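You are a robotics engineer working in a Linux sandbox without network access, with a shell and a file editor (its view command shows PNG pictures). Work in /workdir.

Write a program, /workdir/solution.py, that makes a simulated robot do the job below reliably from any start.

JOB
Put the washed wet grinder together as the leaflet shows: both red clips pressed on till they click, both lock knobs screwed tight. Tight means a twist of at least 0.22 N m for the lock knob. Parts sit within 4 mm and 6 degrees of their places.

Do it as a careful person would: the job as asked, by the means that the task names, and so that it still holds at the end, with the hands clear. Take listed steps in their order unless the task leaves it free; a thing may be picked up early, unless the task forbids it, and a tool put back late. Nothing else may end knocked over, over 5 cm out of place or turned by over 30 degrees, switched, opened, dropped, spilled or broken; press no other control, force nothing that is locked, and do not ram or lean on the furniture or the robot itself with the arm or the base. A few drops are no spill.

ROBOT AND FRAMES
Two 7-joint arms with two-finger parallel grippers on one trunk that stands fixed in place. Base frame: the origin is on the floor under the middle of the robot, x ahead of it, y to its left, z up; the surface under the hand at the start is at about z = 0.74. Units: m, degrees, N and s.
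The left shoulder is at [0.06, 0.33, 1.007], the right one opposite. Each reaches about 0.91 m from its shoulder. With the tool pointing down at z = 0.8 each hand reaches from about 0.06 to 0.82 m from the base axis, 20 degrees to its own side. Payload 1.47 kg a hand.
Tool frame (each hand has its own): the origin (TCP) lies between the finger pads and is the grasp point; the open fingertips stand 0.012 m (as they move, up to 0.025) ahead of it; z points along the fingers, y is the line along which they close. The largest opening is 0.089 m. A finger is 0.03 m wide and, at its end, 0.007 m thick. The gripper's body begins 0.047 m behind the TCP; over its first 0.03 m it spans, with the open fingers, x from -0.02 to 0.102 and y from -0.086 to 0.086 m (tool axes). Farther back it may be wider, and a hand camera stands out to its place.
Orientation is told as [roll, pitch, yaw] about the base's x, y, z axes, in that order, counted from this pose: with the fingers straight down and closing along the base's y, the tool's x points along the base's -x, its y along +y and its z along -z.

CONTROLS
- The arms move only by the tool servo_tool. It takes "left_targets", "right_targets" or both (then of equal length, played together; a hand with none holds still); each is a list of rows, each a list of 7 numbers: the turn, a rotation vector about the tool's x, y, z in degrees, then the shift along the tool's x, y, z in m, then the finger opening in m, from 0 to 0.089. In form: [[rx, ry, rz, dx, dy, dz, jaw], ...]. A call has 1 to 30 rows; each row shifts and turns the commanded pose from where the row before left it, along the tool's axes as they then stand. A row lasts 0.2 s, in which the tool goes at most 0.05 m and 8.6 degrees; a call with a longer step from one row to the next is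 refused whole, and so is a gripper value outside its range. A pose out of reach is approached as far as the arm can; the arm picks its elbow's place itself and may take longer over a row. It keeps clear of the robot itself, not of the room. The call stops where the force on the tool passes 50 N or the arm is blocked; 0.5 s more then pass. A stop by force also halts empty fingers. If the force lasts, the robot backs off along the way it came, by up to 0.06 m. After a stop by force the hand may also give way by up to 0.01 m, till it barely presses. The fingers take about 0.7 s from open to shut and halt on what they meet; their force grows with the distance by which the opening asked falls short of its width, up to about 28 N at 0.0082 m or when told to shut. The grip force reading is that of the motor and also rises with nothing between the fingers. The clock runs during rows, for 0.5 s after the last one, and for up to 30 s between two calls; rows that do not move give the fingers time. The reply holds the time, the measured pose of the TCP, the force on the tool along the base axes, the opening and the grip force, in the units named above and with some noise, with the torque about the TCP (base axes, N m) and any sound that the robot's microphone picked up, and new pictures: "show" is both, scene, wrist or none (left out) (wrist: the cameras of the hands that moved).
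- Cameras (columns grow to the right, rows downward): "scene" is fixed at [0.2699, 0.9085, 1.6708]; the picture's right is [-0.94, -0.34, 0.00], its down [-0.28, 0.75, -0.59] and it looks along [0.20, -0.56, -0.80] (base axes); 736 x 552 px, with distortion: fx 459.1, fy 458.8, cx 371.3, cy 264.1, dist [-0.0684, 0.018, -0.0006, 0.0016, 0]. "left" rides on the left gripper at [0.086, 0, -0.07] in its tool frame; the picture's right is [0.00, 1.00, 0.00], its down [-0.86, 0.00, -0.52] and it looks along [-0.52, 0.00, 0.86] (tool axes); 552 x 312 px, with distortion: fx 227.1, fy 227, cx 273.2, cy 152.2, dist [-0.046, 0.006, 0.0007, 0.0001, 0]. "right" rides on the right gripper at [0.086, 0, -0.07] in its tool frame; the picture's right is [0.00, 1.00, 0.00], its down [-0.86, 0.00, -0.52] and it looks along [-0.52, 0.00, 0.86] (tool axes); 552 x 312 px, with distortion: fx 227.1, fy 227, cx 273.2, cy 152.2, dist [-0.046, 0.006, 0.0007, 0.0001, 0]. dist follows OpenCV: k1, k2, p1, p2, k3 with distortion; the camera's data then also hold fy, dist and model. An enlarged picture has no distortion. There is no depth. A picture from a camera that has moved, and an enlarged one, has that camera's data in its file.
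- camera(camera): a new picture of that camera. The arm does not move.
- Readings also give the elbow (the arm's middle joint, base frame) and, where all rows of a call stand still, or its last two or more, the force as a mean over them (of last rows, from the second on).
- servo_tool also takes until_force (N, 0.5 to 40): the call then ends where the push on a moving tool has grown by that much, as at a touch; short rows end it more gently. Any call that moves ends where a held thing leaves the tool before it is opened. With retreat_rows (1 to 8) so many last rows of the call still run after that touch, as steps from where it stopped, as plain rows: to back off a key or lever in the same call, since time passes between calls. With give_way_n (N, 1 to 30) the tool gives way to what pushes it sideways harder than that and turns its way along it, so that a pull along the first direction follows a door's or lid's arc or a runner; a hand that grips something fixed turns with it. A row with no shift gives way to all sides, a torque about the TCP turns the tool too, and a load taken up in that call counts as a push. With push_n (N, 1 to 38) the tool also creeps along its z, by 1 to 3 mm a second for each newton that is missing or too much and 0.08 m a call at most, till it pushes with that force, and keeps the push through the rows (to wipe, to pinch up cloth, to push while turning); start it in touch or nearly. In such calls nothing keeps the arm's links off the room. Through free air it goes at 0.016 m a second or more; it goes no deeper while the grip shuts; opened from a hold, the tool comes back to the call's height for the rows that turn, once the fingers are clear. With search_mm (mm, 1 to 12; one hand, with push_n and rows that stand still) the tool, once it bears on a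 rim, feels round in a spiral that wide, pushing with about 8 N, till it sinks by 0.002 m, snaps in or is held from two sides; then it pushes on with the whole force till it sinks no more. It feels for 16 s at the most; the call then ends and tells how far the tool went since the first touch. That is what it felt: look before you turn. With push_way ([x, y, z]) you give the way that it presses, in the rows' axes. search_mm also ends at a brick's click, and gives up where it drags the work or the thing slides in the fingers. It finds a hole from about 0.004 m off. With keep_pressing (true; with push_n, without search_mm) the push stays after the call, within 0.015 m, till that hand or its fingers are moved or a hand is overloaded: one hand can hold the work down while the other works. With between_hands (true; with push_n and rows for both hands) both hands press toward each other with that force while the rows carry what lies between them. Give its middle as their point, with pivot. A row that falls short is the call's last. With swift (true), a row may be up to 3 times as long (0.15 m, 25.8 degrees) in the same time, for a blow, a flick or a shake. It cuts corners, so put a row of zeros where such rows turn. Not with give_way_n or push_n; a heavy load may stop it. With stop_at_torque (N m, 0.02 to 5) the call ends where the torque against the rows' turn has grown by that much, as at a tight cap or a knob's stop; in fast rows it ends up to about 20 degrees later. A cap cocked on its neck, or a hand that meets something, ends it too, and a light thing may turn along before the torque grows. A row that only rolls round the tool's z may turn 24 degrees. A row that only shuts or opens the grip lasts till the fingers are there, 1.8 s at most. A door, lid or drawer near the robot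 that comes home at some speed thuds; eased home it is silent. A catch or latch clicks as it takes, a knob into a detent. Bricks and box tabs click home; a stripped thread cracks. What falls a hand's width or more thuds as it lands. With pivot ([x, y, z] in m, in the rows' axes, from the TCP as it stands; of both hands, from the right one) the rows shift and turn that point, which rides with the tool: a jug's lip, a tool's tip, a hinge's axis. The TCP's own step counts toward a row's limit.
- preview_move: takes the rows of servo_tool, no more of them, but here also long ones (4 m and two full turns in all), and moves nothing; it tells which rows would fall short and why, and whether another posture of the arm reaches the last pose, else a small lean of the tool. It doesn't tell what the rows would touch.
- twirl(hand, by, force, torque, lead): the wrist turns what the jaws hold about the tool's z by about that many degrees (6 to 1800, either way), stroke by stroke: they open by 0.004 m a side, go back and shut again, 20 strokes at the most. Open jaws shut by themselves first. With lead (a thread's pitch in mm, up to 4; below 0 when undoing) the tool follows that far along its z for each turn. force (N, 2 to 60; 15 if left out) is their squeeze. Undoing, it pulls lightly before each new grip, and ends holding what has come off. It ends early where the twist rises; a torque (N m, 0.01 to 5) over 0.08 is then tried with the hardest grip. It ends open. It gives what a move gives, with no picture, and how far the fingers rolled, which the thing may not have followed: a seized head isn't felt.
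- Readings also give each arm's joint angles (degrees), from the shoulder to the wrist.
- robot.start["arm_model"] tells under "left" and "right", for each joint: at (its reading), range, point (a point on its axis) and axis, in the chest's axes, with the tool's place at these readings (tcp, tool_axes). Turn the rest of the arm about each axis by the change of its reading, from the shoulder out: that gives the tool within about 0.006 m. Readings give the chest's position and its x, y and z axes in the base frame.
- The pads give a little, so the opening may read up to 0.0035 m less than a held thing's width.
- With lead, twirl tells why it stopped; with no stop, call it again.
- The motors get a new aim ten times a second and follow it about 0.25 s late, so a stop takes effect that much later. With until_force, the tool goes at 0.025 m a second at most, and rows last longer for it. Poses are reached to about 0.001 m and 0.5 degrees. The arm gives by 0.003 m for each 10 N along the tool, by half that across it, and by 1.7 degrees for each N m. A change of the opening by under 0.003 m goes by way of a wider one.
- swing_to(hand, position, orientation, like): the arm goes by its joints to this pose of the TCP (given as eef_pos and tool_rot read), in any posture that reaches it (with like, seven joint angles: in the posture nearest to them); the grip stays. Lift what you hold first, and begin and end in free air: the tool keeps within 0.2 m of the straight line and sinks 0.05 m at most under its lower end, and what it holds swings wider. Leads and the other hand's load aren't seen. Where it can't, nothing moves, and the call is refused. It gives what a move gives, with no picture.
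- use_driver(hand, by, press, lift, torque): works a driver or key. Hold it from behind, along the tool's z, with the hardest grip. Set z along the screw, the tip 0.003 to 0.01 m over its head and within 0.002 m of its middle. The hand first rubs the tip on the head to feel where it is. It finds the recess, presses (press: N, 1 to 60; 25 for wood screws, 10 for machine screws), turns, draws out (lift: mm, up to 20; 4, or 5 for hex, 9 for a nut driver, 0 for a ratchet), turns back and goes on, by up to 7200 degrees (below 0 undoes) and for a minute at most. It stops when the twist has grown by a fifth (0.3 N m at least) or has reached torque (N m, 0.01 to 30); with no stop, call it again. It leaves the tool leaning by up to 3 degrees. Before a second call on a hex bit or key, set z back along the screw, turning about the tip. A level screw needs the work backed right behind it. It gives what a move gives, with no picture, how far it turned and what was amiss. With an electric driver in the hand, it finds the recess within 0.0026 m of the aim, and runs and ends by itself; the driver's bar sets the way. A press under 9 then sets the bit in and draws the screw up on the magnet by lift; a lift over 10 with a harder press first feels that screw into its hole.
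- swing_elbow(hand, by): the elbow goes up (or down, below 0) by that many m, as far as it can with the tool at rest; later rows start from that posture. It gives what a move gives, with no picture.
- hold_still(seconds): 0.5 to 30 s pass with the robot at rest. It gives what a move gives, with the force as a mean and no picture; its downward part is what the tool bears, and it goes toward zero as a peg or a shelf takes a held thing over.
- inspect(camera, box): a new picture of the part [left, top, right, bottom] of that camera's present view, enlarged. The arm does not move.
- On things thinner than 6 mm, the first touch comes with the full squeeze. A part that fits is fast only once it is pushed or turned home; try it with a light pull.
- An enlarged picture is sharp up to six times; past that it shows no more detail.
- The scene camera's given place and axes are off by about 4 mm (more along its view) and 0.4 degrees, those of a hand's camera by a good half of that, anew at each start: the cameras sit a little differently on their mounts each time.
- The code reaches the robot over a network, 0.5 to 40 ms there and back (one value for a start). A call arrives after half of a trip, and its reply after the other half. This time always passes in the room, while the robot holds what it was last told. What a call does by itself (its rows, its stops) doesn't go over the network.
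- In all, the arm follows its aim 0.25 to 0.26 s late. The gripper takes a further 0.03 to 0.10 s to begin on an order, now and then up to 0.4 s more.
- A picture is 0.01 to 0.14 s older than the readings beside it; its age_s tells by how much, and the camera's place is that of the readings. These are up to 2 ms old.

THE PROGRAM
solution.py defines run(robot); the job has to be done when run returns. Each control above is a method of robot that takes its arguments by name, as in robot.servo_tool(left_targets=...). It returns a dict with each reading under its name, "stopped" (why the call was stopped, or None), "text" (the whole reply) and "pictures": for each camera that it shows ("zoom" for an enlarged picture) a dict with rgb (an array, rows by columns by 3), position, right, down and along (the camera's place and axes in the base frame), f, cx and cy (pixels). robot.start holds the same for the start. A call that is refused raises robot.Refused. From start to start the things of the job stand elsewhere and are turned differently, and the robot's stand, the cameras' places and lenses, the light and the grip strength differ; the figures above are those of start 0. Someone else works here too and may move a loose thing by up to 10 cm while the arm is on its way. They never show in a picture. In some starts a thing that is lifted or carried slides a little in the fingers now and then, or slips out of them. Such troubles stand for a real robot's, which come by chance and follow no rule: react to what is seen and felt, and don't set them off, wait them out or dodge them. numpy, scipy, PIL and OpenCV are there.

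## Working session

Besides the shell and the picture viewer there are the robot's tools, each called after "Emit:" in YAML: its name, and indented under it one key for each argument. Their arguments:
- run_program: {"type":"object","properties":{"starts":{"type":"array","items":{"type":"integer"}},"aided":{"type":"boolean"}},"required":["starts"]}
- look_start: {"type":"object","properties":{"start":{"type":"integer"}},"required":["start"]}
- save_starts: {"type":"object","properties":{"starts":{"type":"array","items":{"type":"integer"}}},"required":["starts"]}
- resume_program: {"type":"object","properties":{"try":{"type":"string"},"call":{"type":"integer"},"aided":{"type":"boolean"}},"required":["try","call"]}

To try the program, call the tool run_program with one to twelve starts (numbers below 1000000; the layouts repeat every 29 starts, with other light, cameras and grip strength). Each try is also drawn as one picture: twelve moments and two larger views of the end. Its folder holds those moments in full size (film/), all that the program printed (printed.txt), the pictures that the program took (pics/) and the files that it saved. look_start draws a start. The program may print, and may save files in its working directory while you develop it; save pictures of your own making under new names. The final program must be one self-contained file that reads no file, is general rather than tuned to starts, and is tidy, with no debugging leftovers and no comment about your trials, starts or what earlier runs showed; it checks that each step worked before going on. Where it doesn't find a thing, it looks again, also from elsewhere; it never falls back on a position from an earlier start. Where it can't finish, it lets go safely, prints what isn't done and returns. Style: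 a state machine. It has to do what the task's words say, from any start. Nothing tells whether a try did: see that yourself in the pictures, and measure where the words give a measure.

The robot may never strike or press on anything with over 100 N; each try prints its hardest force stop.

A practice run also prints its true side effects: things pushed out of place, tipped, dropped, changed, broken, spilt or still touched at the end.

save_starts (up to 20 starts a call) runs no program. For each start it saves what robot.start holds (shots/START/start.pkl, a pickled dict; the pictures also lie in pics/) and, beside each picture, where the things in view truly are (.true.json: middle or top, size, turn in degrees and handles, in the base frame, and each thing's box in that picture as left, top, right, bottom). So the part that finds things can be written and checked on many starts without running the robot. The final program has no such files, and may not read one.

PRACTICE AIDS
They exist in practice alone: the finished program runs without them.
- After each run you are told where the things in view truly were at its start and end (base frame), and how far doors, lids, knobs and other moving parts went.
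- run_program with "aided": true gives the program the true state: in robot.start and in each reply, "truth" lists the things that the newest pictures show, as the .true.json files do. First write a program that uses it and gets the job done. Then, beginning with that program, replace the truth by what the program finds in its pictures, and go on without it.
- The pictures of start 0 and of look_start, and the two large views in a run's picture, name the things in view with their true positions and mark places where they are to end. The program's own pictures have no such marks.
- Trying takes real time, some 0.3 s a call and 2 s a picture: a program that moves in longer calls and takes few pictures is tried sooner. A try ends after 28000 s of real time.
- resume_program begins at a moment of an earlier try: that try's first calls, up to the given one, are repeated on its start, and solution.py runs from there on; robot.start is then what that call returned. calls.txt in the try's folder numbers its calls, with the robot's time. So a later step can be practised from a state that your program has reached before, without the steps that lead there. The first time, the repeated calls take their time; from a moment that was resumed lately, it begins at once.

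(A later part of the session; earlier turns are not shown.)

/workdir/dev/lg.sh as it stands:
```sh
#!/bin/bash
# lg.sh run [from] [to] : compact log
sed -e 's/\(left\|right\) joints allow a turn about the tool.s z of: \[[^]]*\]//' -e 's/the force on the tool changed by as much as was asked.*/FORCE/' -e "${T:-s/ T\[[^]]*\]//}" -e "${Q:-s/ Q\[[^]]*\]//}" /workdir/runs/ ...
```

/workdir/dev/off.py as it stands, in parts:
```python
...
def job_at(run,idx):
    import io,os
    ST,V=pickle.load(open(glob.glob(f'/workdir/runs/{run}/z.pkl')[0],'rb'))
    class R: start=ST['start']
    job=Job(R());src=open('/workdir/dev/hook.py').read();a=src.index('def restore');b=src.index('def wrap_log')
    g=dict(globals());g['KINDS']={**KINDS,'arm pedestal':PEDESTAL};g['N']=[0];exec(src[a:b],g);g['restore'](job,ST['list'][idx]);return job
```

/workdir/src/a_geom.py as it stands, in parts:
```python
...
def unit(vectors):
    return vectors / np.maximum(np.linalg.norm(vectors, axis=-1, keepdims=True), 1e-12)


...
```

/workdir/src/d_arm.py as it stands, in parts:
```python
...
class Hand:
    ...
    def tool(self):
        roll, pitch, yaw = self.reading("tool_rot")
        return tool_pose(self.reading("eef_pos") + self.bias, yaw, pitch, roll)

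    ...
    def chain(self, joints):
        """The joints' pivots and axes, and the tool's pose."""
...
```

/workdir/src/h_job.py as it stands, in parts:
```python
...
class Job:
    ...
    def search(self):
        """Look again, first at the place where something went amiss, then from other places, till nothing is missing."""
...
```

Emit:
run_program:
  starts: [29,30,31,32,33,34,35,36,37,38,39,40]
  aided: false

```text
start 29: the program ran to its end; ended at 1892 s after 697 calls; force stops 0; side effects: none; picture: runs/025_start29/film.png
truly, at the start (base frame, m): black coupler middle [0.283, 0.078, 0.748], turned -94.0 degrees; grinder drum middle [0.319, 0.51, 0.795], turned -96.0 degrees; white bush middle [0.227, 0.139, 0.746], turned -31.0 degrees; roller cradle middle [0.301, -0.171, 0.799], turned -81.0 degrees; roller stone middle [0.634, 0.033, 0.768], turned 146.0 degrees; green wiper middle [0.216, 0.666, 0.762], turned -53.0 degrees; roller stone middle [0.483, -0.36, 0.768], turned -71.0 degrees; green wiper middle [0.553, 0.69, 0.762], turned -95.0 degrees; drum lid middle [0.574, 0.484, 0.752], turned -179.0 degrees; lock arm middle [0.594, -0.15, 0.746], turned -84.0 degrees; red clip middle [0.3, 0.287, 0.749], turned -77.0 degrees; red clip middle [0.403, -0.037, 0.749], turned -56.0 degrees; lock knob middle [0.351, -0.343, 0.751], turned 172.0 degrees; lock knob middle [0.451, -0.127, 0.751], turned -144.0 degrees; grinder base middle [0.45, 0.184, 0.864], turned -90.0 degrees
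truly, at the end (base frame, m): black coupler middle [0.45, 0.229, 0.833], turned -180.0 degrees; grinder drum middle [0.45, 0.229, 0.882], turned -126.0 degrees; roller cradle middle [0.45, 0.23, 0.919], turned -89.0 degrees; roller stone middle [0.449, 0.278, 0.882], turned 90.0 degrees; green wiper middle [0.378, 0.233, 0.89], turned 91.0 degrees; roller stone middle [0.45, 0.181, 0.882], turned -89.0 degrees; green wiper middle [0.521, 0.226, 0.89], turned -90.0 degrees; drum lid middle [0.45, 0.23, 0.942], turned -179.0 degrees; lock arm middle [0.45, 0.142, 0.969], turned -90.0 degrees; red clip middle [0.45, 0.151, 0.922], turned -89.0 degrees; red clip middle [0.449, 0.309, 0.922], turned -89.0 degrees; lock knob middle [0.483, 0.058, 0.986], turned 153.0 degrees; lock knob middle [0.417, 0.058, 0.986], turned -160.0 degrees
The grinder is put together.
open seats 0 calls 697 real 3368 cpu 189

start 30: the simulator could not run this start; take another

start 31: the program ran to its end; ended at 1924 s after 727 calls; force stops 0; side effects: none; picture: runs/025_start31/film.png
truly, at the start (base frame, m): black coupler middle [0.31, 0.29, 0.748], turned -78.0 degrees; grinder drum middle [0.383, 0.45, 0.795], turned -96.0 degrees; white bush middle [0.284, 0.112, 0.746], turned -81.0 degrees; roller cradle middle [0.349, -0.201, 0.799], turned -89.0 degrees; roller stone middle [0.477, -0.084, 0.768], turned 88.0 degrees; green wiper middle [0.668, 0.653, 0.762], turned -64.0 degrees; roller stone middle [0.487, -0.235, 0.768], turned 84.0 degrees; green wiper middle [0.305, 0.618, 0.762], turned -74.0 degrees; drum lid middle [0.629, 0.471, 0.752], turned -88.0 degrees; lock arm middle [0.651, -0.18, 0.746], turned 115.0 degrees; red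 clip middle [0.357, 0.025, 0.749], turned 156.0 degrees; red clip middle [0.299, -0.022, 0.749], turned 111.0 degrees; lock knob middle [0.399, -0.355, 0.751], turned -13.0 degrees; lock knob middle [0.478, -0.342, 0.751], turned 92.0 degrees; grinder base middle [0.5, 0.134, 0.864], turned -90.0 degrees
truly, at the end (base frame, m): black coupler middle [0.501, 0.18, 0.833], turned -90.0 degrees; grinder drum middle [0.501, 0.18, 0.882], turned -97.0 degrees; white bush middle [0.501, 0.18, 0.86], turned -88.0 degrees; roller cradle middle [0.501, 0.18, 0.919], turned -90.0 degrees; roller stone middle [0.501, 0.23, 0.882], turned 90.0 degrees; green wiper middle [0.43, 0.184, 0.89], turned 90.0 degrees; roller stone middle [0.501, 0.131, 0.882], turned 90.0 degrees; green wiper middle [0.573, 0.176, 0.89], turned -90.0 degrees; drum lid middle [0.501, 0.18, 0.942], turned -88.0 degrees; lock arm middle [0.5, 0.091, 0.969], turned -90.0 degrees; red clip middle [0.501, 0.259, 0.922], turned -90.0 degrees; red clip middle [0.501, 0.101, 0.922], turned 90.0 degrees; lock knob middle [0.533, 0.008, 0.986], turned -24.0 degrees; lock knob middle [0.467, 0.008, 0.986], turned 71.0 degrees
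take: stopped in row 7 (left hand): the force on the tool changed by as much as was asked; the commanded pose now lies on the row's line, as far along as the tool got
carry: there is no way to carry the green wiper
The grinder is put together.
open seats 0 calls 727 real 3503 cpu 217

start 32: the simulator could not run this start; take another

start 33: the program ran to its end; ended at 1761 s after 649 calls; force stops 0; side effects: none; picture: runs/025_start33/film.png
truly, at the start (base frame, m): black coupler middle [0.316, 0.295, 0.748], turned 4.0 degrees; grinder drum middle [0.384, 0.467, 0.795], turned -98.0 degrees; white bush middle [0.338, 0.184, 0.746], turned -92.0 degrees; roller cradle middle [0.338, -0.214, 0.799], turned -91.0 degrees; roller stone middle [0.462, -0.119, 0.768], turned -89.0 degrees; green wiper middle [0.594, 0.679, 0.762], turned -21.0 degrees; roller stone middle [0.325, -0.015, 0.768], turned -35.0 degrees; green wiper middle [0.532, 0.729, 0.762], turned -159.0 degrees; drum lid middle [0.626, 0.471, 0.752], turned -90.0 degrees; lock arm middle [0.673, -0.159, 0.746], turned -16.0 degrees; red clip middle [0.307, 0.127, 0.749], turned 108.0 degrees; red clip middle [0.387, -0.095, 0.749], turned -76.0 degrees; lock knob middle [0.478, -0.238, 0.751], turned -20.0 degrees; lock knob middle [0.596, -0.314, 0.751], turned 91.0 degrees; grinder base middle [0.5, 0.134, 0.864], turned -90.0 degrees
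truly, at the end (base frame, m): black coupler middle [0.501, 0.18, 0.833], turned 0.0 degrees; grinder drum middle [0.501, 0.18, 0.882], turned -98.0 degrees; white bush middle [0.501, 0.181, 0.86], turned -122.0 degrees; roller cradle middle [0.501, 0.18, 0.919], turned -90.0 degrees; roller stone middle [0.501, 0.13, 0.882], turned 91.0 degrees; green wiper middle [0.573, 0.177, 0.89], turned -90.0 degrees; roller stone middle [0.5, 0.229, 0.882], turned -89.0 degrees; green wiper middle [0.429, 0.184, 0.89], turned 90.0 degrees; drum lid middle [0.502, 0.181, 0.942], turned -91.0 degrees; lock arm middle [0.501, 0.092, 0.969], turned -90.0 degrees; red clip middle [0.501, 0.101, 0.922], turned 91.0 degrees; lock knob middle [0.467, 0.008, 0.986], turned -39.0 degrees; lock knob middle [0.533, 0.008, 0.986], turned 71.0 degrees
The grinder is put together.
open seats 0 calls 649 real 3293 cpu 197

start 34: the program ran to its end; ended at 2959 s after 1062 calls; force stops 0; side effects: none; picture: runs/025_start34/film.png
truly, at the start (base frame, m): black coupler middle [0.309, 0.308, 0.748], turned -103.0 degrees; grinder drum middle [0.352, 0.497, 0.795], turned -89.0 degrees; white bush middle [0.298, 0.245, 0.746], turned -84.0 degrees; roller cradle middle [0.338, -0.167, 0.799], turned -87.0 degrees; roller stone middle [0.458, -0.12, 0.768], turned -90.0 degrees; green wiper middle [0.469, 0.775, 0.762], turned -10.0 degrees; roller stone middle [0.713, -0.005, 0.768], turned 158.0 degrees; green wiper middle [0.449, 0.699, 0.762], turned -85.0 degrees; drum lid middle [0.593, 0.505, 0.752], turned -83.0 degrees; lock arm middle [0.668, -0.197, 0.746], turned -130.0 degrees; red clip middle [0.336, 0.102, 0.749], turned 107.0 degrees;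 red clip middle [0.335, -0.02, 0.749], turned 67.0 degrees; lock knob middle [0.404, -0.308, 0.751], turned -53.0 degrees; lock knob middle [0.422, -0.425, 0.751], turned 67.0 degrees; grinder base middle [0.5, 0.134, 0.864], turned -90.0 degrees
truly, at the end (base frame, m): grinder drum middle [0.501, 0.179, 0.882], turned -77.0 degrees; roller cradle middle [0.501, 0.18, 0.919], turned -90.0 degrees; roller stone middle [0.502, 0.131, 0.882], turned 90.0 degrees; green wiper middle [0.43, 0.184, 0.89], turned 90.0 degrees; roller stone middle [0.502, 0.229, 0.882], turned 90.0 degrees; green wiper middle [0.573, 0.175, 0.89], turned -90.0 degrees; drum lid middle [0.501, 0.179, 0.942], turned -83.0 degrees; lock arm middle [0.5, 0.092, 0.969], turned -91.0 degrees; red clip middle [0.501, 0.1, 0.922], turned 89.0 degrees; red clip middle [0.502, 0.259, 0.922], turned 90.0 degrees; lock knob middle [0.467, 0.008, 0.986], turned -72.0 degrees; lock knob middle [0.533, 0.008, 0.986], turned 46.0 degrees
The grinder is put together.
open seats 0 calls 1062 real 4809 cpu 536

start 35: the program ran to its end; ended at 2097 s after 792 calls; force stops 0; side effects: none; picture: runs/025_start35/film.png
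truly, at the start (base frame, m): black coupler middle [0.358, 0.288, 0.748], turned 6.0 degrees; grinder drum middle [0.43, 0.485, 0.795], turned -98.0 degrees; white bush middle [0.405, 0.13, 0.746], turned -129.0 degrees; roller cradle middle [0.393, -0.139, 0.799], turned -89.0 degrees; roller stone middle [0.56, -0.229, 0.768], turned 67.0 degrees; green wiper middle [0.397, 0.757, 0.762], turned 109.0 degrees; roller stone middle [0.417, -0.313, 0.768], turned 176.0 degrees; green wiper middle [0.413, 0.642, 0.762], turned 109.0 degrees; drum lid middle [0.78, 0.559, 0.752], turned 9.0 degrees; lock arm middle [0.745, -0.175, 0.746], turned -144.0 degrees; red clip middle [0.377, -0.022, 0.749], turned 1.0 degrees; red clip middle [0.348, 0.089, 0.749], turned 1.0 degrees; lock knob middle [0.334, -0.319, 0.751], turned 180.0 degrees; lock knob middle [0.57, -0.05, 0.751], turned -85.0 degrees; grinder base middle [0.55, 0.184, 0.864], turned -90.0 degrees
truly, at the end (base frame, m): black coupler middle [0.55, 0.23, 0.833], turned 90.0 degrees; grinder drum middle [0.55, 0.231, 0.882], turned -112.0 degrees; white bush middle [0.549, 0.231, 0.86], turned -44.0 degrees; roller cradle middle [0.55, 0.231, 0.919], turned -93.0 degrees; roller stone middle [0.553, 0.281, 0.882], turned 87.0 degrees; green wiper middle [0.622, 0.223, 0.89], turned -93.0 degrees; roller stone middle [0.548, 0.182, 0.882], turned -93.0 degrees; green wiper middle [0.479, 0.239, 0.89], turned 88.0 degrees; drum lid middle [0.55, 0.231, 0.942], turned 8.0 degrees; lock arm middle [0.55, 0.142, 0.969], turned -90.0 degrees; red clip middle [0.546, 0.152, 0.922], turned -93.0 degrees; lock knob middle [0.583, 0.058, 0.986], turned 146.0 degrees; lock knob middle [0.517, 0.058, 0.986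], turned -103.0 degrees
retry: the red clip doesn't go on
The grinder is put together.
open seats 0 calls 792 real 3830 cpu 204

start 36: the program ran to its end; ended at 1840 s after 679 calls; force stops 0; side effects: none; picture: runs/025_start36/film.png
truly, at the start (base frame, m): black coupler middle [0.277, 0.384, 0.748], turned -96.0 degrees; grinder drum middle [0.323, 0.548, 0.795], turned -90.0 degrees; white bush middle [0.497, 0.431, 0.746], turned 46.0 degrees; roller cradle middle [0.281, -0.08, 0.799], turned -88.0 degrees; roller stone middle [0.419, -0.015, 0.768], turned -93.0 degrees; green wiper middle [0.288, 0.874, 0.762], turned 136.0 degrees; roller stone middle [0.421, -0.246, 0.768], turned -157.0 degrees; green wiper middle [0.399, 0.735, 0.762], turned 56.0 degrees; drum lid middle [0.574, 0.61, 0.752], turned 70.0 degrees; lock arm middle [0.54, -0.063, 0.746], turned -87.0 degrees; red clip middle [0.274, 0.138, 0.749], turned -111.0 degrees; red clip middle [0.228, 0.148, 0.749], turned 15.0 degrees; lock knob middle [0.418, -0.118, 0.751], turned 127.0 degrees; lock knob middle [0.569, -0.268, 0.751], turned 98.0 degrees; grinder base middle [0.45, 0.234, 0.864], turned -90.0 degrees
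truly, at the end (base frame, m): grinder drum middle [0.451, 0.28, 0.882], turned -89.0 degrees; white bush middle [0.451, 0.28, 0.86], turned 24.0 degrees; roller cradle middle [0.451, 0.28, 0.919], turned -90.0 degrees; roller stone middle [0.452, 0.329, 0.882], turned -90.0 degrees; green wiper middle [0.523, 0.276, 0.89], turned -90.0 degrees; roller stone middle [0.452, 0.232, 0.882], turned -90.0 degrees; green wiper middle [0.38, 0.285, 0.89], turned 90.0 degrees; drum lid middle [0.45, 0.281, 0.942], turned 70.0 degrees; lock arm middle [0.451, 0.191, 0.969], turned -90.0 degrees; red clip middle [0.452, 0.359, 0.922], turned -90.0 degrees; red clip middle [0.451, 0.201, 0.922], turned -91.0 degrees; lock knob middle [0.417, 0.108, 0.986], turned 114.0 degrees; lock knob middle [0.483, 0.108, 0.986], turned 73.0 degrees
take: the fingers missed the white bush
The grinder is put together.
open seats 0 calls 679 real 3328 cpu 184

start 37: the program ran to its end; ended at 2122 s after 797 calls; force stops 0; side effects: none; picture: runs/025_start37/film.png
truly, at the start (base frame, m): black coupler middle [0.407, 0.207, 0.748], turned 14.0 degrees; grinder drum middle [0.469, 0.577, 0.795], turned -78.0 degrees; white bush middle [0.443, 0.134, 0.746], turned 13.0 degrees; roller cradle middle [0.459, -0.081, 0.799], turned -85.0 degrees; roller stone middle [0.779, 0.051, 0.768], turned -133.0 degrees; green wiper middle [0.405, 0.793, 0.762], turned -141.0 degrees; roller stone middle [0.393, -0.238, 0.768], turned 164.0 degrees; green wiper middle [0.616, 0.76, 0.762], turned 151.0 degrees; drum lid middle [0.736, 0.53, 0.752], turned -179.0 degrees; lock arm middle [0.733, -0.159, 0.746], turned -173.0 degrees; red clip middle [0.402, 0.123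, 0.749], turned -15.0 degrees; red clip middle [0.447, 0.078, 0.749], turned -88.0 degrees; lock knob middle [0.611, -0.328, 0.751], turned -35.0 degrees; lock knob middle [0.489, -0.261, 0.751], turned -101.0 degrees; grinder base middle [0.6, 0.234, 0.864], turned -90.0 degrees
truly, at the end (base frame, m): black coupler middle [0.601, 0.28, 0.833], turned 90.0 degrees; grinder drum middle [0.601, 0.281, 0.882], turned -78.0 degrees; white bush middle [0.6, 0.28, 0.86], turned 24.0 degrees; roller cradle middle [0.6, 0.28, 0.919], turned -88.0 degrees; roller stone middle [0.602, 0.232, 0.882], turned 92.0 degrees; green wiper middle [0.672, 0.28, 0.89], turned -88.0 degrees; roller stone middle [0.598, 0.33, 0.882], turned 92.0 degrees; green wiper middle [0.528, 0.281, 0.89], turned 92.0 degrees; drum lid middle [0.601, 0.281, 0.942], turned -179.0 degrees; lock arm middle [0.6, 0.192, 0.969], turned -90.0 degrees; red clip middle [0.597, 0.36, 0.922], turned -87.0 degrees; red clip middle [0.604, 0.201, 0.922], turned -88.0 degrees; lock knob middle [0.633, 0.108, 0.986], turned -56.0 degrees; lock knob middle [0.567, 0.108, 0.986], turned -121.0 degrees
The grinder is put together.
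open seats 0 calls 797 real 3737 cpu 215

start 38: the program ran to its end; ended at 2638 s after 1083 calls; force stops 0; side effects: wg base was pushed out of place; picture: runs/025_start38/film.png
truly, at the start (base frame, m): black coupler middle [0.268, 0.066, 0.748], turned 92.0 degrees; grinder drum middle [0.353, 0.515, 0.795], turned -90.0 degrees; white bush middle [0.22, 0.252, 0.746], turned 109.0 degrees; roller cradle middle [0.299, -0.106, 0.799], turned -87.0 degrees; roller stone middle [0.36, -0.299, 0.768], turned -92.0 degrees; green wiper middle [0.57, 0.71, 0.762], turned 157.0 degrees; roller stone middle [0.64, 0.047, 0.768], turned 82.0 degrees; green wiper middle [0.389, 0.778, 0.762], turned -13.0 degrees; drum lid middle [0.602, 0.545, 0.752], turned -90.0 degrees; lock arm middle [0.542, -0.131, 0.746], turned -23.0 degrees; red clip middle [0.284, 0.127, 0.749], turned 178.0 degrees; red clip middle [0.299, 0.274, 0.749], turned 122.0 degrees; lock knob middle [0.496, -0.272, 0.751], turned -135.0 degrees; lock knob middle [0.287, -0.291, 0.751], turned -176.0 degrees; grinder base middle [0.45, 0.184, 0.864], turned -90.0 degrees
truly, at the end (base frame, m): grinder drum middle [0.444, 0.383, 0.882], turned -76.0 degrees; white bush middle [0.444, 0.383, 0.86], turned 130.0 degrees; roller cradle middle [0.444, 0.383, 0.919], turned -73.0 degrees; roller stone middle [0.458, 0.337, 0.882], turned -73.0 degrees; green wiper middle [0.374, 0.365, 0.89], turned 111.0 degrees; roller stone middle [0.43, 0.429, 0.882], turned 107.0 degrees; green wiper middle [0.514, 0.4, 0.89], turned -74.0 degrees; drum lid middle [0.444, 0.385, 0.942], turned -74.0 degrees; lock arm middle [0.469, 0.297, 0.969], turned -74.0 degrees; red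 clip middle [0.421, 0.458, 0.923], turned 106.0 degrees; red clip middle [0.468, 0.307, 0.921], turned -73.0 degrees; lock knob middle [0.525, 0.226, 0.986], turned -149.0 degrees; lock knob middle [0.417, 0.058, 0.751], turned -145.0 degrees; grinder base middle [0.458, 0.338, 0.864], turned -74.0 degrees
approach: there is no way to the white bush
insert: the lock knob met nothing at its place
insert: the lock knob met nothing at its place
insert: the lock knob met nothing at its place
insert: the lock knob met nothing at its place
insert: the lock knob met nothing at its place
insert: the lock knob met nothing at its place
insert: the lock knob met nothing at its place
insert: the lock knob met nothing at its place
insert: the lock knob met nothing at its place
insert: the lock knob met nothing at its place
Not done: lock knob
open seats 1 calls 1083 real 4290 cpu 254

start 39: the program ran to its end; ended at 2279 s after 907 calls; force stops 0; side effects: none; picture: runs/025_start39/film.png
truly, at the start (base frame, m): black coupler middle [0.261, 0.284, 0.748], turned 174.0 degrees; grinder drum middle [0.34, 0.51, 0.795], turned -90.0 degrees; white bush middle [0.268, 0.367, 0.746], turned -94.0 degrees; roller cradle middle [0.287, -0.126, 0.799], turned -83.0 degrees; roller stone middle [0.439, -0.382, 0.768], turned -80.0 degrees; green wiper middle [0.279, 0.708, 0.762], turned -150.0 degrees; roller stone middle [0.418, -0.172, 0.768], turned -81.0 degrees; green wiper middle [0.544, 0.765, 0.762], turned -90.0 degrees; drum lid middle [0.585, 0.528, 0.752], turned -93.0 degrees; lock arm middle [0.59, -0.239, 0.746], turned -174.0 degrees; red clip middle [0.309, 0.148, 0.749], turned 10.0 degrees; red clip middle [0.288, 0.042, 0.749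], turned 71.0 degrees; lock knob middle [0.288, -0.288, 0.751], turned 163.0 degrees; lock knob middle [0.466, -0.061, 0.751], turned 141.0 degrees; grinder base middle [0.45, 0.184, 0.864], turned -90.0 degrees
truly, at the end (base frame, m): grinder drum middle [0.449, 0.229, 0.882], turned -89.0 degrees; roller cradle middle [0.449, 0.23, 0.919], turned -90.0 degrees; roller stone middle [0.45, 0.18, 0.882], turned -89.0 degrees; green wiper middle [0.378, 0.233, 0.89], turned 90.0 degrees; roller stone middle [0.45, 0.279, 0.882], turned -90.0 degrees; green wiper middle [0.521, 0.225, 0.89], turned -91.0 degrees; drum lid middle [0.448, 0.229, 0.942], turned -91.0 degrees; lock arm middle [0.45, 0.142, 0.969], turned -90.0 degrees; red clip middle [0.449, 0.309, 0.922], turned 90.0 degrees; red clip middle [0.45, 0.151, 0.922], turned 90.0 degrees; lock knob middle [0.483, 0.058, 0.986], turned 150.0 degrees; lock knob middle [0.417, 0.058, 0.986], turned 119.0 degrees
retry: the red clip doesn't go on
insert: the green wiper met nothing at its place
The grinder is put together.
open seats 0 calls 907 real 4011 cpu 204

start 40: the program ran to its end; ended at 2112 s after 771 calls; force stops 0; side effects: none; picture: runs/025_start40/film.png
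truly, at the start (base frame, m): black coupler middle [0.318, 0.223, 0.748], turned 38.0 degrees; grinder drum middle [0.355, 0.477, 0.795], turned -92.0 degrees; white bush middle [0.337, 0.106, 0.746], turned -37.0 degrees; roller cradle middle [0.385, -0.202, 0.799], turned -81.0 degrees; roller stone middle [0.536, -0.034, 0.768], turned 88.0 degrees; green wiper middle [0.505, 0.554, 0.762], turned -172.0 degrees; roller stone middle [0.523, -0.371, 0.768], turned 28.0 degrees; green wiper middle [0.346, 0.795, 0.762], turned 24.0 degrees; drum lid middle [0.732, 0.551, 0.752], turned 152.0 degrees; lock arm middle [0.701, -0.186, 0.746], turned 111.0 degrees; red clip middle [0.267, 0.083, 0.749], turned -59.0 degrees; red clip middle [0.431, -0.013, 0.749], turned 116.0 degrees; lock knob middle [0.423, -0.38, 0.751], turned -145.0 degrees; lock knob middle [0.37, -0.053, 0.751], turned -69.0 degrees; grinder base middle [0.5, 0.184, 0.864], turned -90.0 degrees
truly, at the end (base frame, m): black coupler middle [0.501, 0.23, 0.833], turned 90.0 degrees; grinder drum middle [0.5, 0.232, 0.882], turned -91.0 degrees; white bush middle [0.501, 0.232, 0.86], turned 45.0 degrees; roller cradle middle [0.5, 0.232, 0.919], turned -89.0 degrees; roller stone middle [0.498, 0.281, 0.882], turned 91.0 degrees; roller stone middle [0.501, 0.183, 0.882], turned 91.0 degrees; green wiper middle [0.428, 0.234, 0.89], turned 92.0 degrees; drum lid middle [0.502, 0.231, 0.942], turned 137.0 degrees; lock arm middle [0.499, 0.142, 0.969], turned -90.0 degrees; red clip middle [0.498, 0.311, 0.922], turned -89.0 degrees; red clip middle [0.501, 0.152, 0.922], turned -90.0 degrees; lock knob middle [0.467, 0.058, 0.986], turned -166.0 degrees; lock knob middle [0.533, 0.058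, 0.986], turned -85.0 degrees
carry: stopped in row 13 (left hand): the held thing left the tool; the commanded pose is now the measured one
The grinder is put together.
open seats 0 calls 771 real 3792 cpu 230
```

```bash
cd /workdir; grep -n -E "^==|PLAN|SETBACK" runs/025_start38/log.txt | sed -n '135,215p' | cut -c1-170
```

```text
678:== approach #120 n533 real 2474 cpu 183
686:== take #121 n540 real 2491 cpu 184
691:== lift #122 n544 real 2499 cpu 184
693:== carry #123 n545 real 2502 cpu 184
699:== align #124 n552 real 2523 cpu 184
704:== insert #125 n557 real 2537 cpu 186
711:== settle #126 n562 real 2553 cpu 186
712:== release #127 n562 real 2553 cpu 186
717:== verify #128 n565 real 2560 cpu 186
720:== choose #129 n567 real 2564 cpu 186
721: PLAN 1s drum lid left cost 0.3 pitch 0  from [601.4 545.0 0.0] h1.2 l0.0 to [450.3 230.9 189.9] h0.0 l0.0
722:== approach #130 n567 real 2565 cpu 187
730:== take #131 n574 real 2581 cpu 187
735:== lift #132 n578 real 2591 cpu 188
737:== carry #133 n579 real 2595 cpu 188
743:== align #134 n586 real 2619 cpu 188
748:== insert #135 n591 real 2634 cpu 189
755:== settle #136 n596 real 2658 cpu 189
756:== release #137 n596 real 2658 cpu 189
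761:== verify #138 n599 real 2668 cpu 189
764:== choose #139 n601 real 2672 cpu 189
765: PLAN 0s lock arm left cost 0.1 pitch 0  from [459.5 -95.4 -0.0] h-22.7 l0.0 to [450.0 230.9 222.1] h-90.0 l0.0
766:== approach #140 n601 real 2673 cpu 189
774:== take #141 n608 real 2693 cpu 190
779:== lift #142 n612 real 2705 cpu 190
781:== carry #143 n613 real 2709 cpu 190
787:== align #144 n620 real 2734 cpu 190
792:== insert #145 n625 real 2748 cpu 191
799:== settle #146 n630 real 2766 cpu 191
800:== release #147 n630 real 2766 cpu 191
805:== verify #148 n633 real 2775 cpu 191
808:== choose #149 n635 real 2779 cpu 191
809: PLAN 1s lock knob right cost 2.1 pitch 0  from [495.5 -271.1 -0.0] h0.3 l0.0 to [483.0 58.9 235.0] h0.0 l0.0
810:== approach #150 n635 real 2780 cpu 192
820:== take #151 n644 real 2807 cpu 193
825:== lift #152 n648 real 2818 cpu 193
827:== carry #153 n649 real 2822 cpu 193
835:== align #154 n658 real 2853 cpu 194
840:== insert #155 n663 real 2868 cpu 194
847:== settle #156 n668 real 2889 cpu 194
848:== screw #157 n668 real 2889 cpu 194
853:== release #158 n671 real 3103 cpu 194
858:== verify #159 n674 real 3110 cpu 194
861:== choose #160 n676 real 3114 cpu 195
862: PLAN 5s lock knob left cost 6.3 pitch 24 RELAY from [286.2 -289.8 -0.0] h-1.6 l0.0 to [414.5 -73.8 0.0] h30.0 l0.0
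863:== approach #161 n676 real 3119 cpu 200
880:== take #162 n692 real 3160 cpu 202
885:== lift #163 n696 real 3170 cpu 202
887:== carry #164 n697 real 3173 cpu 202
894:== set_down #165 n703 real 3202 cpu 203
897:== release #166 n705 real 3209 cpu 203
902:== check_spot #167 n708 real 3216 cpu 203
904:== choose #168 n709 real 3218 cpu 203
905: PLAN 1s lock knob right cost 2.1 pitch 0  from [416.0 -75.8 0.0] h30.0 l0.0 to [417.0 58.9 235.1] h30.0 l0.0
906:== approach #169 n709 real 3219 cpu 204
917:== take #170 n719 real 3248 cpu 206
922:== lift #171 n723 real 3259 cpu 206
924:== carry #172 n724 real 3263 cpu 206
930:== align #173 n731 real 3285 cpu 207
935:== insert #174 n736 real 3297 cpu 207
940:!! SETBACK the lock knob met nothing at its place
942:== recover #175 n740 real 3309 cpu 207
945:== carry #176 n742 real 3313 cpu 207
947:== set_down #177 n743 real 3318 cpu 208
950:== release #178 n745 real 3324 cpu 208
955:== check_spot #179 n748 real 3330 cpu 208
957:== choose #180 n749 real 3333 cpu 208
958: PLAN 1s lock knob right cost 3.1 pitch 0  from [413.7 -75.6 0.0] h29.9 l0.0 to [417.0 58.9 235.1] h30.0 l0.0
959:== approach #181 n749 real 3334 cpu 209
967:== take #182 n756 real 3349 cpu 209
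972:== lift #183 n760 real 3357 cpu 209
974:== carry #184 n761 real 3360 cpu 209
980:== align #185 n768 real 3381 cpu 210
985:== insert #186 n773 real 3393 cpu 211
990:!! SETBACK the lock knob met nothing at its place
992:== recover #187 n777 real 3404 cpu 211
995:== carry #188 n779 real 3410 cpu 211
997:== set_down #189 n780 real 3415 cpu 211
1000:== release #190 n782 real 3423 cpu 211
1005:== check_spot #191 n785 real 3431 cpu 211
1007:== choose #192 n786 real 3433 cpu 211
```

View /workdir/runs/025_start38/film.png

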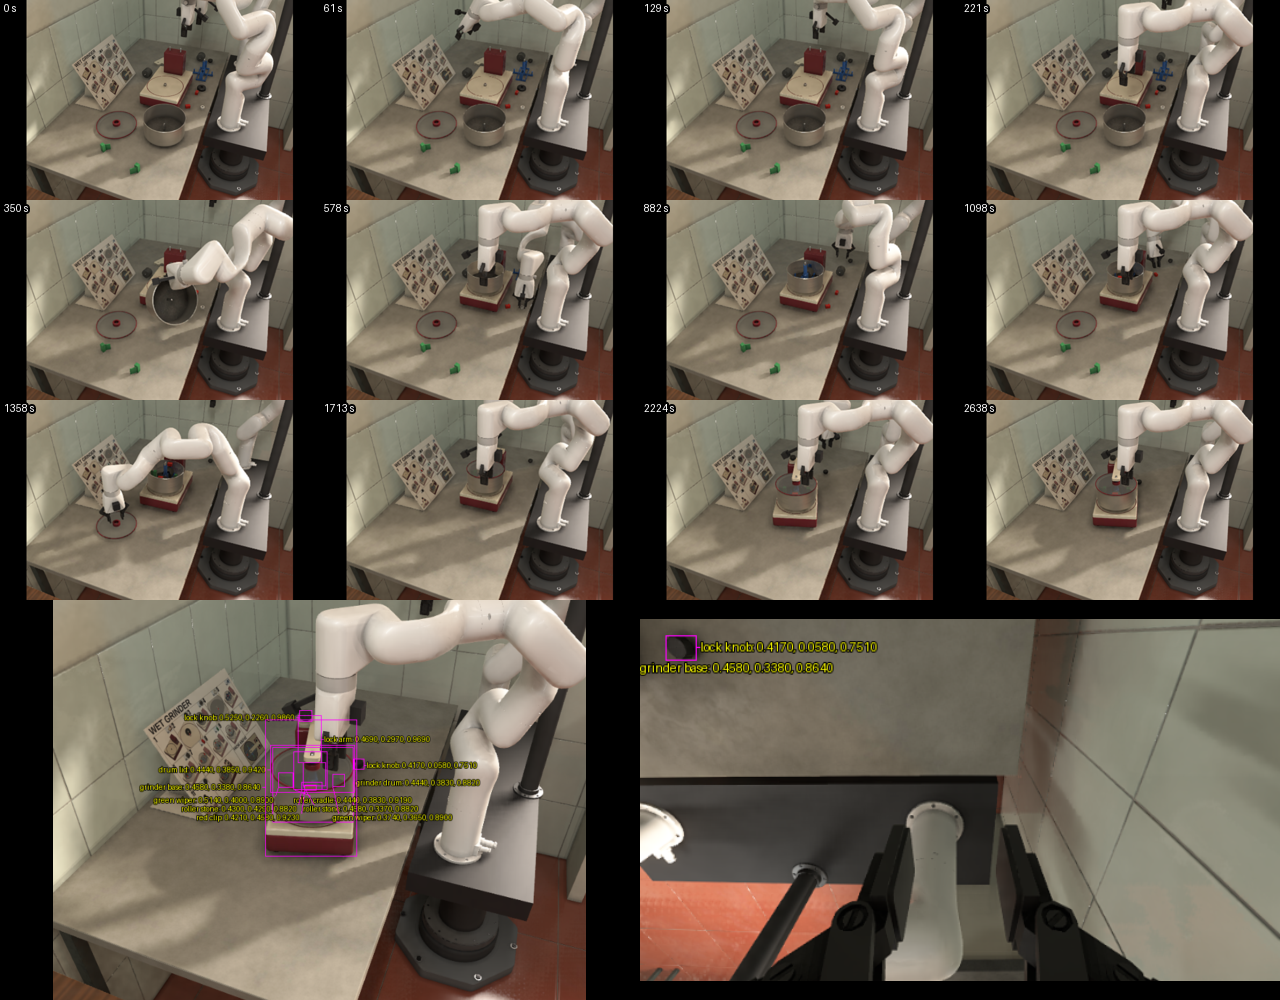

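```bash
cd /workdir; Q="s/xxx//" W=260 dev/lg.sh 025_start38 848 945
```

```text
== screw #157 n668 real 2889 cpu 194
  669 t1613 twirl r n0 {'by': 1800, 'force': 15, 'torque': 0.31, 'lead': 1.25} p[482.9 58.0 268.8] F[-0.4 0.3 0.5] w45.6 g0 Q[37.9 20.2 5.9 84.2 -2.4 76.5 149.0] fingers rolled: 930.0 | strokes: 6
  670 t1676 twirl r n0 {'by': 1800, 'force': 15, 'torque': 0.31, 'lead': 1.25} p[483.3 59.2 266.2] F[0.3 0.8 -0.4] w45.6 g0 Q[43.0 20.6 -0.4 83.7 0.0 76.7 157.5] fingers rolled: 910.0 | strokes: 6
  671 t1713 twirl r n0 {'by': 1800, 'force': 15, 'torque': 0.31, 'lead': 1.25} p[483.3 58.3 265.4] F[0.5 -0.2 -0.1] w45.6 g0 Q[37.3 20.5 6.7 84.3 -2.8 76.3 96.4] fingers rolled: 325.0 | strokes: 4 | stopped: the twist at the wrist rose to the torque asked for
 shortfall -7.9
== release #158 n671 real 3103 cpu 194
  672 t1714 servo r n1  p[483.3 58.2 265.4] F[-0.4 -0.5 0.5] w39.7 g0 Q[37.3 20.5 6.7 84.3 -2.9 76.3 96.4] 
  673 t1717 servo r n6 {'until_force': 10} p[482.3 57.9 291.7] F[0.4 0.7 -0.2] w39.7 g0 Q[37.4 20.3 6.8 80.3 -2.8 80.5 96.3] 
  674 t1719 servo r n4  p[483.5 58.0 322.3] F[-0.5 0.0 0.0] w39.7 g0 Q[37.6 21.1 6.8 74.1 -2.9 85.8 96.2] 
 left at [483.5 57.2 236.4] h-0.0 l1.1 off [0.8 -1.2 0.1][0.1 1.0 0.0]
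== verify #159 n674 real 3110 cpu 194
  675 t1721 servo r n1  p[483.5 57.9 321.9] F[-0.1 0.4 0.8] w39.7 g0 Q[37.6 21.1 6.8 74.1 -2.9 85.9 96.2] 
 measure_fitted 0.2s [0.59] [483.1 57.4 237.7] h0.2 l0.8 
== choose #160 n676 real 3114 cpu 195
 PLAN 5s lock knob left cost 6.3 pitch 24 RELAY from [286.2 -289.8 -0.0] h-1.6 l0.0 to [414.5 -73.8 0.0] h30.0 l0.0
== approach #161 n676 real 3119 cpu 200
  677 t1731 servo r n12  p[357.8 -366.1 393.5] F[1.3 0.8 0.0] w39.7 g0 Q[16.8 -34.3 -15.2 119.1 -9.0 94.2 7.7] 
  678 t1733 swing r n0 {'by': 0.15} p[357.9 -365.9 393.5] F[-0.4 -0.4 -0.8] w39.7 g0 Q[16.9 -34.3 -15.2 119.1 -9.0 94.3 7.8] right hand out of reach, approached as far as the arm can: row 1
  679 t1734 servo r n1  p[330.2 -377.8 398.2] F[0.1 -0.3 -0.5] w39.7 g0 Q[16.8 -39.6 -16.0 121.2 -10.1 97.0 2.7] 
  680 t1736 swing r n0 {'by': 0.15} p[330.3 -378.5 399.0] F[0.2 0.0 0.4] w39.7 g0 Q[2.3 -37.5 -7.7 121.1 -4.6 96.1 -4.5] right hand out of reach, approached as far as the arm can: row 1
  681 t1738 servo l n1  p[333.2 550.9 362.0] F[0.6 -1.0 1.2] w47.2 g0 Q[-39.9 -24.4 0.8 118.5 0.3 85.7 -39.8] 
  682 t1742 servo l n7  p[441.1 355.3 344.5] F[-0.1 0.2 0.9] w47.2 g0 Q[-30.3 -27.3 20.4 123.7 11.1 74.6 -14.6] 
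  683 t1743 swing l n0 {'by': 0.15} p[441.1 355.7 344.5] F[0.8 0.9 -1.1] w47.2 g0 Q[-30.3 -27.2 20.3 123.7 11.2 74.6 -14.6] left hand out of reach, approached as far as the arm can: row 1
  684 t1747 servo l n14  p[370.8 -177.2 206.0] F[0.0 1.0 0.3] w47.2 g0 Q[-63.0 -33.1 116.7 101.7 14.2 50.8 51.7] 
  685 t1750 swing l n0 {'by': 0.15} p[371.3 -176.9 206.4] F[0.3 0.8 0.3] w47.2 g0 Q[-91.8 -19.8 152.9 101.9 -12.8 50.6 69.2] left hand out of reach, approached as far as the arm can: row 1
  686 t1752 servo l n6  p[275.7 -288.3 124.7] F[-0.2 0.8 0.6] w47.2 g0 Q[-81.4 -41.5 151.5 84.4 -6.2 52.2 79.2] 
  687 t1754 swing l n0 {'by': 0.15} p[275.8 -288.3 124.9] F[-0.4 0.2 -0.1] w47.2 g0 Q[-86.6 -39.9 158.5 84.3 -12.2 52.7 82.6] left hand out of reach, approached as far as the arm can: row 1
  688 t1756 servo l n1  p[275.8 -288.3 124.7] F[-0.3 -1.0 0.6] w50.6 g0 Q[-86.6 -39.9 158.5 84.3 -12.2 52.6 82.5] 
 sight_closely 0.3s lock knob 0.49 q0.49 m0.4 s1.00 [286.7 -289.6 -0.0] h-2.1 l0.0 
  690 t1761 servo l n13 {'until_force': 7} p[278.1 -289.2 60.8] F[0.1 0.4 -0.2] w50.6 g0 Q[-82.9 -46.9 153.1 86.2 -5.5 44.8 81.0] 
  691 t1763 servo l n1  p[277.9 -289.7 61.3] F[-0.3 0.7 -0.3] w50.6 g0 Q[-82.9 -47.0 153.1 86.1 -5.5 44.9 81.0] 
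 sight_closely 0.4s lock knob 0.48 q0.48 m1.4 s1.00 [286.9 -289.5 -0.0] h-0.7 l0.0 
== take #162 n692 real 3160 cpu 202
  693 t1767 servo l n7 {'until_force': 7} p[279.7 -290.2 32.8] F[0.3 0.9 -0.7] w50.6 g0 Q[-83.1 -50.3 153.1 85.7 -4.3 42.3 81.2] 
  694 t1769 servo l n1  p[279.6 -290.1 32.8] F[0.2 1.0 0.0] w32.8 g22 Q[-83.1 -50.2 153.1 85.7 -4.3 42.3 81.2] 
  695 t1770 servo l n1  p[279.6 -290.2 32.8] F[0.0 -1.4 0.2] w32.8 g22 Q[-83.1 -50.2 153.1 85.7 -4.3 42.3 81.2] 
 measure_grip 0.1s [286.7 -290.5 0.0] h-1.5 l0.0 
== lift #163 n696 real 3170 cpu 202
  697 t1774 servo l n4  p[278.0 -290.1 59.0] F[0.7 -2.0 -0.6] w32.8 g22 Q[-83.2 -47.2 153.4 86.0 -5.7 44.7 81.2] 
== carry #164 n697 real 3173 cpu 202
  698 t1776 servo l n1  p[278.1 -290.0 58.7] F[-0.4 -0.2 -0.3] w32.8 g22 Q[-83.2 -47.2 153.4 86.0 -5.7 44.7 81.2] 
  699 t1780 swing l n0 {'position': [0.3299475825724365, 0.5491033289576405, 1.1000406184803833], 'like': [-38.19479654078216, -24.777444548881956, -0.7780896813617706, 119.08935560284495, -0.3850913970782171, 85.6606960924657, -38.8169168607847], 'orientation
  700 t1786 servo l n14  p[508.1 213.4 342.9] F[0.6 0.1 0.2] w32.8 g22 Q[-24.9 -16.5 37.8 114.9 3.1 66.0 30.0] 
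  701 t1787 swing l n0 {'by': 0.15} p[508.0 213.7 343.0] F[0.2 -0.6 -0.5] w32.8 g22 Q[-24.9 -16.5 37.8 114.9 3.1 66.0 30.0] left hand out of reach, approached as far as the arm can: row 1
  702 t1792 servo l n16  p[407.4 -75.5 98.2] F[-0.2 0.1 -0.5] w32.8 g22 Q[10.1 34.5 55.5 110.4 -59.6 65.7 124.8] 
  703 t1794 swing l n0 {'by': 0.15} p[407.2 -75.2 98.5] F[-0.8 0.0 0.4] w32.8 g22 Q[37.2 23.1 22.3 112.4 -42.1 53.2 115.4] left hand out of reach, approached as far as the arm can: row 1
== set_down #165 n703 real 3202 cpu 203
  704 t1797 servo l n9 {'until_force': 6} p[407.9 -78.5 54.1] F[-0.3 -0.2 -0.7] w32.8 g22 Q[38.9 28.8 20.2 111.7 -46.1 49.9 120.1] 
  705 t1800 servo l n10 {'until_force': 6} p[409.4 -79.4 32.2] F[0.1 -1.0 0.0] w32.8 g22 Q[39.8 31.6 18.9 111.2 -48.1 48.1 122.0] stopped in row 10 (left hand): FORCE
== release #166 n705 real 3209 cpu 203
  706 t1802 servo l n1  p[409.5 -79.4 32.4] F[0.4 0.2 -0.6] w40.0 g0 Q[39.7 31.5 18.9 111.4 -48.2 47.9 121.7] 
  707 t1804 servo l n6 {'until_force': 10} p[408.1 -78.7 57.9] F[0.5 0.1 0.4] w40.0 g0 Q[38.9 28.0 20.0 112.2 -45.9 49.5 119.1] 
  708 t1807 servo l n4  p[410.1 -79.9 89.5] F[-0.6 0.3 0.7] w40.0 g0 Q[38.2 24.9 21.2 111.3 -42.6 52.6 115.9] 
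 left at [415.9 -75.6 -0.5] h30.0 l0.2 off [0.4 -2.2 -0.5][-0.0 -0.2 0.0]
== check_spot #167 n708 real 3216 cpu 203
 sight_closely 0.3s lock knob 0.48 q0.48 m0.3 s1.00 [416.0 -75.8 0.0] h30.3 l0.0 
== choose #168 n709 real 3218 cpu 203
 PLAN 1s lock knob right cost 2.1 pitch 0  from [416.0 -75.8 0.0] h30.0 l0.0 to [417.0 58.9 235.1] h30.0 l0.0
== approach #169 n709 real 3219 cpu 204
  710 t1815 servo l n20  p[379.5 515.3 357.3] F[-0.2 0.6 -0.1] w40.0 g0 Q[2.3 -25.9 -25.5 118.2 -10.0 83.1 -17.0] 
  711 t1817 swing l n0 {'by': 0.15} p[380.2 515.2 357.0] F[0.4 0.4 -0.2] w40.0 g0 Q[-15.3 -23.3 -12.1 118.3 -3.7 82.3 -23.0] left hand out of reach, approached as far as the arm can: row 1
  712 t1819 servo l n4  p[330.0 550.7 359.7] F[0.6 -0.1 -1.1] w40.0 g0 Q[-17.1 -26.1 -16.8 118.9 -7.1 86.3 -31.8] 
  713 t1821 servo r n1  p[330.3 -378.5 399.0] F[-0.2 0.4 0.0] w39.7 g0 Q[2.4 -37.5 -7.8 121.1 -4.5 96.1 -4.5] 
  714 t1824 servo r n11  p[414.1 -75.7 120.7] F[0.1 -0.4 -0.9] w39.7 g0 Q[5.4 2.8 30.3 133.4 -2.1 44.1 97.2] 
  715 t1826 servo r n1  p[414.1 -75.8 120.7] F[0.6 0.2 -0.9] w49.6 g0 Q[5.4 2.7 30.3 133.5 -2.0 44.0 97.1] 
 sight_closely 0.2s lock knob 0.57 q0.57 m1.4 s1.00 [415.3 -76.0 0.0] h34.6 l0.0 
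  717 t1831 servo r n13 {'until_force': 7} p[416.1 -73.9 57.9] F[-0.3 0.8 -1.5] w49.6 g0 Q[7.4 12.4 27.8 135.1 -10.4 34.1 103.2] 
  718 t1833 servo r n1  p[415.9 -74.0 57.9] F[0.1 -0.4 -0.6] w49.6 g0 Q[7.4 12.4 27.8 135.2 -10.4 34.1 103.2] 
 sight_closely 0.4s lock knob 0.52 q0.55 m1.8 s1.00 [415.3 -75.6 0.0] h28.4 l0.0 
== take #170 n719 real 3248 cpu 206
  720 t1837 servo r n8 {'until_force': 7} p[414.6 -75.8 31.0] F[0.5 -0.2 0.0] w49.6 g0 Q[8.9 16.4 25.6 135.8 -14.1 30.0 105.8] 
  721 t1840 servo r n1  p[414.8 -76.1 31.1] F[-0.4 0.7 -0.1] w32.8 g22 Q[8.8 16.4 25.6 135.9 -14.1 30.0 105.8] 
  722 t1841 servo r n1  p[414.8 -76.1 31.1] F[-0.1 -0.2 0.1] w32.8 g22 Q[8.8 16.4 25.6 135.9 -14.1 30.0 105.8] 
 measure_grip 0.1s [414.6 -75.6 0.0] h29.9 l0.0 
== lift #171 n723 real 3259 cpu 206
  724 t1844 servo r n4  p[414.6 -75.1 55.2] F[-0.5 0.5 0.4] w32.8 g22 Q[7.8 12.4 27.4 135.6 -10.3 33.7 103.2] 
== carry #172 n724 real 3263 cpu 206
  725 t1848 servo r n12  p[418.0 59.5 345.2] F[0.4 -0.2 -0.7] w32.8 g21 Q[16.7 12.4 35.7 85.0 -7.2 84.9 112.3] 
  726 t1850 servo r n1  p[418.1 59.4 344.9] F[-0.4 0.0 -0.5] w32.8 g22 Q[16.6 12.3 35.7 85.1 -7.2 84.8 112.3] 
 measure_slide 0.1s [0.55 0.6  0.6 ] slide [-0.1 -0.6 0.9][0.5 0.3 0.0] at [418.2 59.6 315.4] h29.9 l0.6 
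  728 t1853 servo r n1  p[418.1 59.5 345.3] F[0.3 0.0 -1.0] w32.8 g22 Q[16.6 12.3 35.7 85.1 -7.2 84.8 112.3] 
  731 t1858 servo r n10 {'until_force': 7} p[417.5 58.3 301.1] F[-0.1 1.0 0.4] w32.8 g23 Q[16.0 11.0 35.1 93.9 -6.7 76.8 112.1] 
== align #173 n731 real 3285 cpu 207
  732 t1860 servo r n1  p[417.3 58.4 301.1] F[0.0 0.2 -0.7] w32.8 g22 Q[16.0 11.0 35.1 93.9 -6.7 76.8 112.1] 
 measure_slide 0.1s [0.65 0.64 0.64] slide [-0.0 0.0 0.0][-0.0 -0.0 -0.0] at [417.6 58.5 270.8] h29.9 l0.5 
  734 t1862 servo r n1  p[417.3 58.3 300.7] F[0.1 0.1 -0.1] w32.8 g22 Q[16.0 11.0 35.1 93.9 -6.7 76.8 112.1] 
 measure_support 0.6s [-0.02 -0.01 -0.   -0.02] [449.9 231.0 0.1] h-90.0 l0.0 
== insert #174 n736 real 3297 cpu 207
  737 t1867 servo r n2 {'until_force': 7} p[417.1 58.1 291.5] F[-0.4 0.2 0.2] w32.8 g22 Q[16.2 11.3 35.0 95.0 -7.2 75.8 112.4] 
  738 t1869 servo r n1 {'until_force': 7} p[417.4 58.7 288.1] F[0.7 -0.5 -0.7] w32.8 g22 Q[16.2 11.4 35.0 95.4 -7.3 75.2 112.5] 
  739 t1870 servo r n2 {'until_force': 7} p[417.1 58.0 282.4] F[-0.6 -0.7 0.1] w32.8 g22 Q[16.2 11.3 34.9 96.4 -7.3 74.3 112.5] 
  740 t1874 servo r n13 {'until_force': 6} p[416.2 58.6 256.7] F[0.7 -0.1 -0.5] w32.8 g22 Q[16.3 11.8 34.6 100.1 -7.6 70.2 112.9] 
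!! SETBACK the lock knob met nothing at its place
 shortfall -16.3
== recover #175 n740 real 3309 cpu 207
  741 t1876 servo r n3  p[416.2 58.6 256.6] F[-0.3 0.7 0.7] w32.8 g22 Q[16.3 11.8 34.6 100.2 -7.6 70.1 112.9] 
  742 t1879 servo r n6 {'until_force': 15} p[417.1 58.6 286.3] F[-0.2 -0.4 -0.5] w32.8 g22 Q[16.5 11.2 34.6 95.8 -7.1 74.8 112.4] 
== carry #176 n742 real 3313 cpu 207
```

```bash
cd /workdir; export OMP_NUM_THREADS=1 OPENBLAS_NUM_THREADS=1
cat > /tmp/t.py <<'E'
exec(open('/workdir/dev/mock.py').read())
job=job_at('025_start38',164);h=job.rig.left;b=job.bench
last=np.radians([-38.2,-24.8,-0.8,119.1,-0.4,85.7,-38.8]);p0=h.tool[:3,3];p1=h.chain(last)[2][:3,3]
for q in np.linspace(h.joints,last,12):
    p=h.chain(q)[2][:3,3];d=unit(p1-p0);off=np.linalg.norm((p-p0)-d*((p-p0)@d))
    print(np.degrees(q).round(),p.round(3),'off line %.3f'%off)
E
python3 /tmp/t.py; grep -h "swing l\|swing r" runs/025_*/log.txt | grep -c position; grep -c "'position'" runs/025_*/log.txt; grep -h measure_support runs/025_*/log.txt | awk '{print}' | python3 -c "
import sys,re,numpy as np
v=[]
for l in sys.stdin:
    a=re.search(r'\[([^]]*)\] \[([^]]*)\]',l);q=[float(x) for x in a.group(1).split()];v.append((round(float(np.median(q)),2),round(float(a.group(2).split()[2]))))
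import collections
d=collections.defaultdict(list)
for q,z in v: d[round(z/20)*20].append(q)
for z in d: print(z,sorted(d[z])[:30],len(d[z]))"
```

```text
[-83. -47. 153.  86.  -6.  45.  81.] [ 0.279 -0.291  0.799] off line 0.001
[-79. -45. 139.  89.  -5.  48.  70.] [ 0.369 -0.238  0.855] off line 0.094
[-75. -43. 125.  92.  -5.  52.  59.] [ 0.442 -0.173  0.923] off line 0.174
[-71. -41. 111.  95.  -4.  56.  48.] [ 0.496 -0.095  0.996] off line 0.236
[-67. -39.  97.  98.  -4.  60.  38.] [ 0.529 -0.006  1.064] off line 0.277
[-63. -37.  83. 101.  -3.  63.  27.] [0.542 0.089 1.12 ] off line 0.294
[-59. -35.  69. 104.  -3.  67.  16.] [0.536 0.188 1.16 ] off line 0.287
[-55. -33.  55. 107.  -2.  71.   5.] [0.514 0.285 1.181] off line 0.258
[-50. -31.  41. 110.  -2.  75.  -6.] [0.48  0.373 1.182] off line 0.209
[-46. -29.  27. 113.  -1.  78. -17.] [0.435 0.449 1.167] off line 0.147
[-42. -27.  13. 116.  -1.  82. -28.] [0.384 0.509 1.137] off line 0.075
[-38. -25.  -1. 119.  -0.  86. -39.] [0.33 0.55 1.1 ] off line 0.000
7
runs/025_start29/log.txt:1
runs/025_start30/log.txt:1
runs/025_start31/log.txt:0
runs/025_start32/log.txt:0
runs/025_start33/log.txt:0
runs/025_start34/log.txt:0
runs/025_start35/log.txt:0
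runs/025_start36/log.txt:1
runs/025_start37/log.txt:0
runs/025_start38/log.txt:3
runs/025_start39/log.txt:1
runs/025_start40/log.txt:0
0 [-0.01, -0.01, -0.01, 0.0, 0.0, 0.02, 0.02, 0.03, 0.03, 0.03, 0.28, 0.33, 0.36, 0.38, 0.45, 0.45, 0.47, 0.47, 0.47, 0.48, 0.56, 0.64, 0.65, 0.66, 0.68, 0.68, 0.69, 0.69, 0.69, 0.7] 59
80 [0.55, 0.88, nan, 0.54, 0.75, nan, 0.56, 0.89, nan, 0.66, 0.76, nan, 0.57, 0.76, nan, 0.49, 0.86, nan, 0.55, 0.84, nan, 0.59, 0.85, nan, 0.58, 0.71, nan, 0.55, 0.78, nan] 30
120 [0.41, 0.52, 0.52, 0.55, 0.55, 0.56, 0.6, 0.64, 0.65, 0.66, 0.66, 0.66, 0.67, 0.67, 0.67, 0.67, 0.67, 0.67, 0.68, 0.68, 0.68, 0.68, 0.68, 0.69, 0.69, 0.69, 0.69, 0.7, 0.7, 0.7] 84
numpy/_core/fromnumeric.py:3860: RuntimeWarning: Mean of empty slice.
  return _methods._mean(a, axis=axis, dtype=dtype,
numpy/_core/_methods.py:144: RuntimeWarning: invalid value encountered in scalar divide
  ret = ret.dtype.type(ret / rcount)
```

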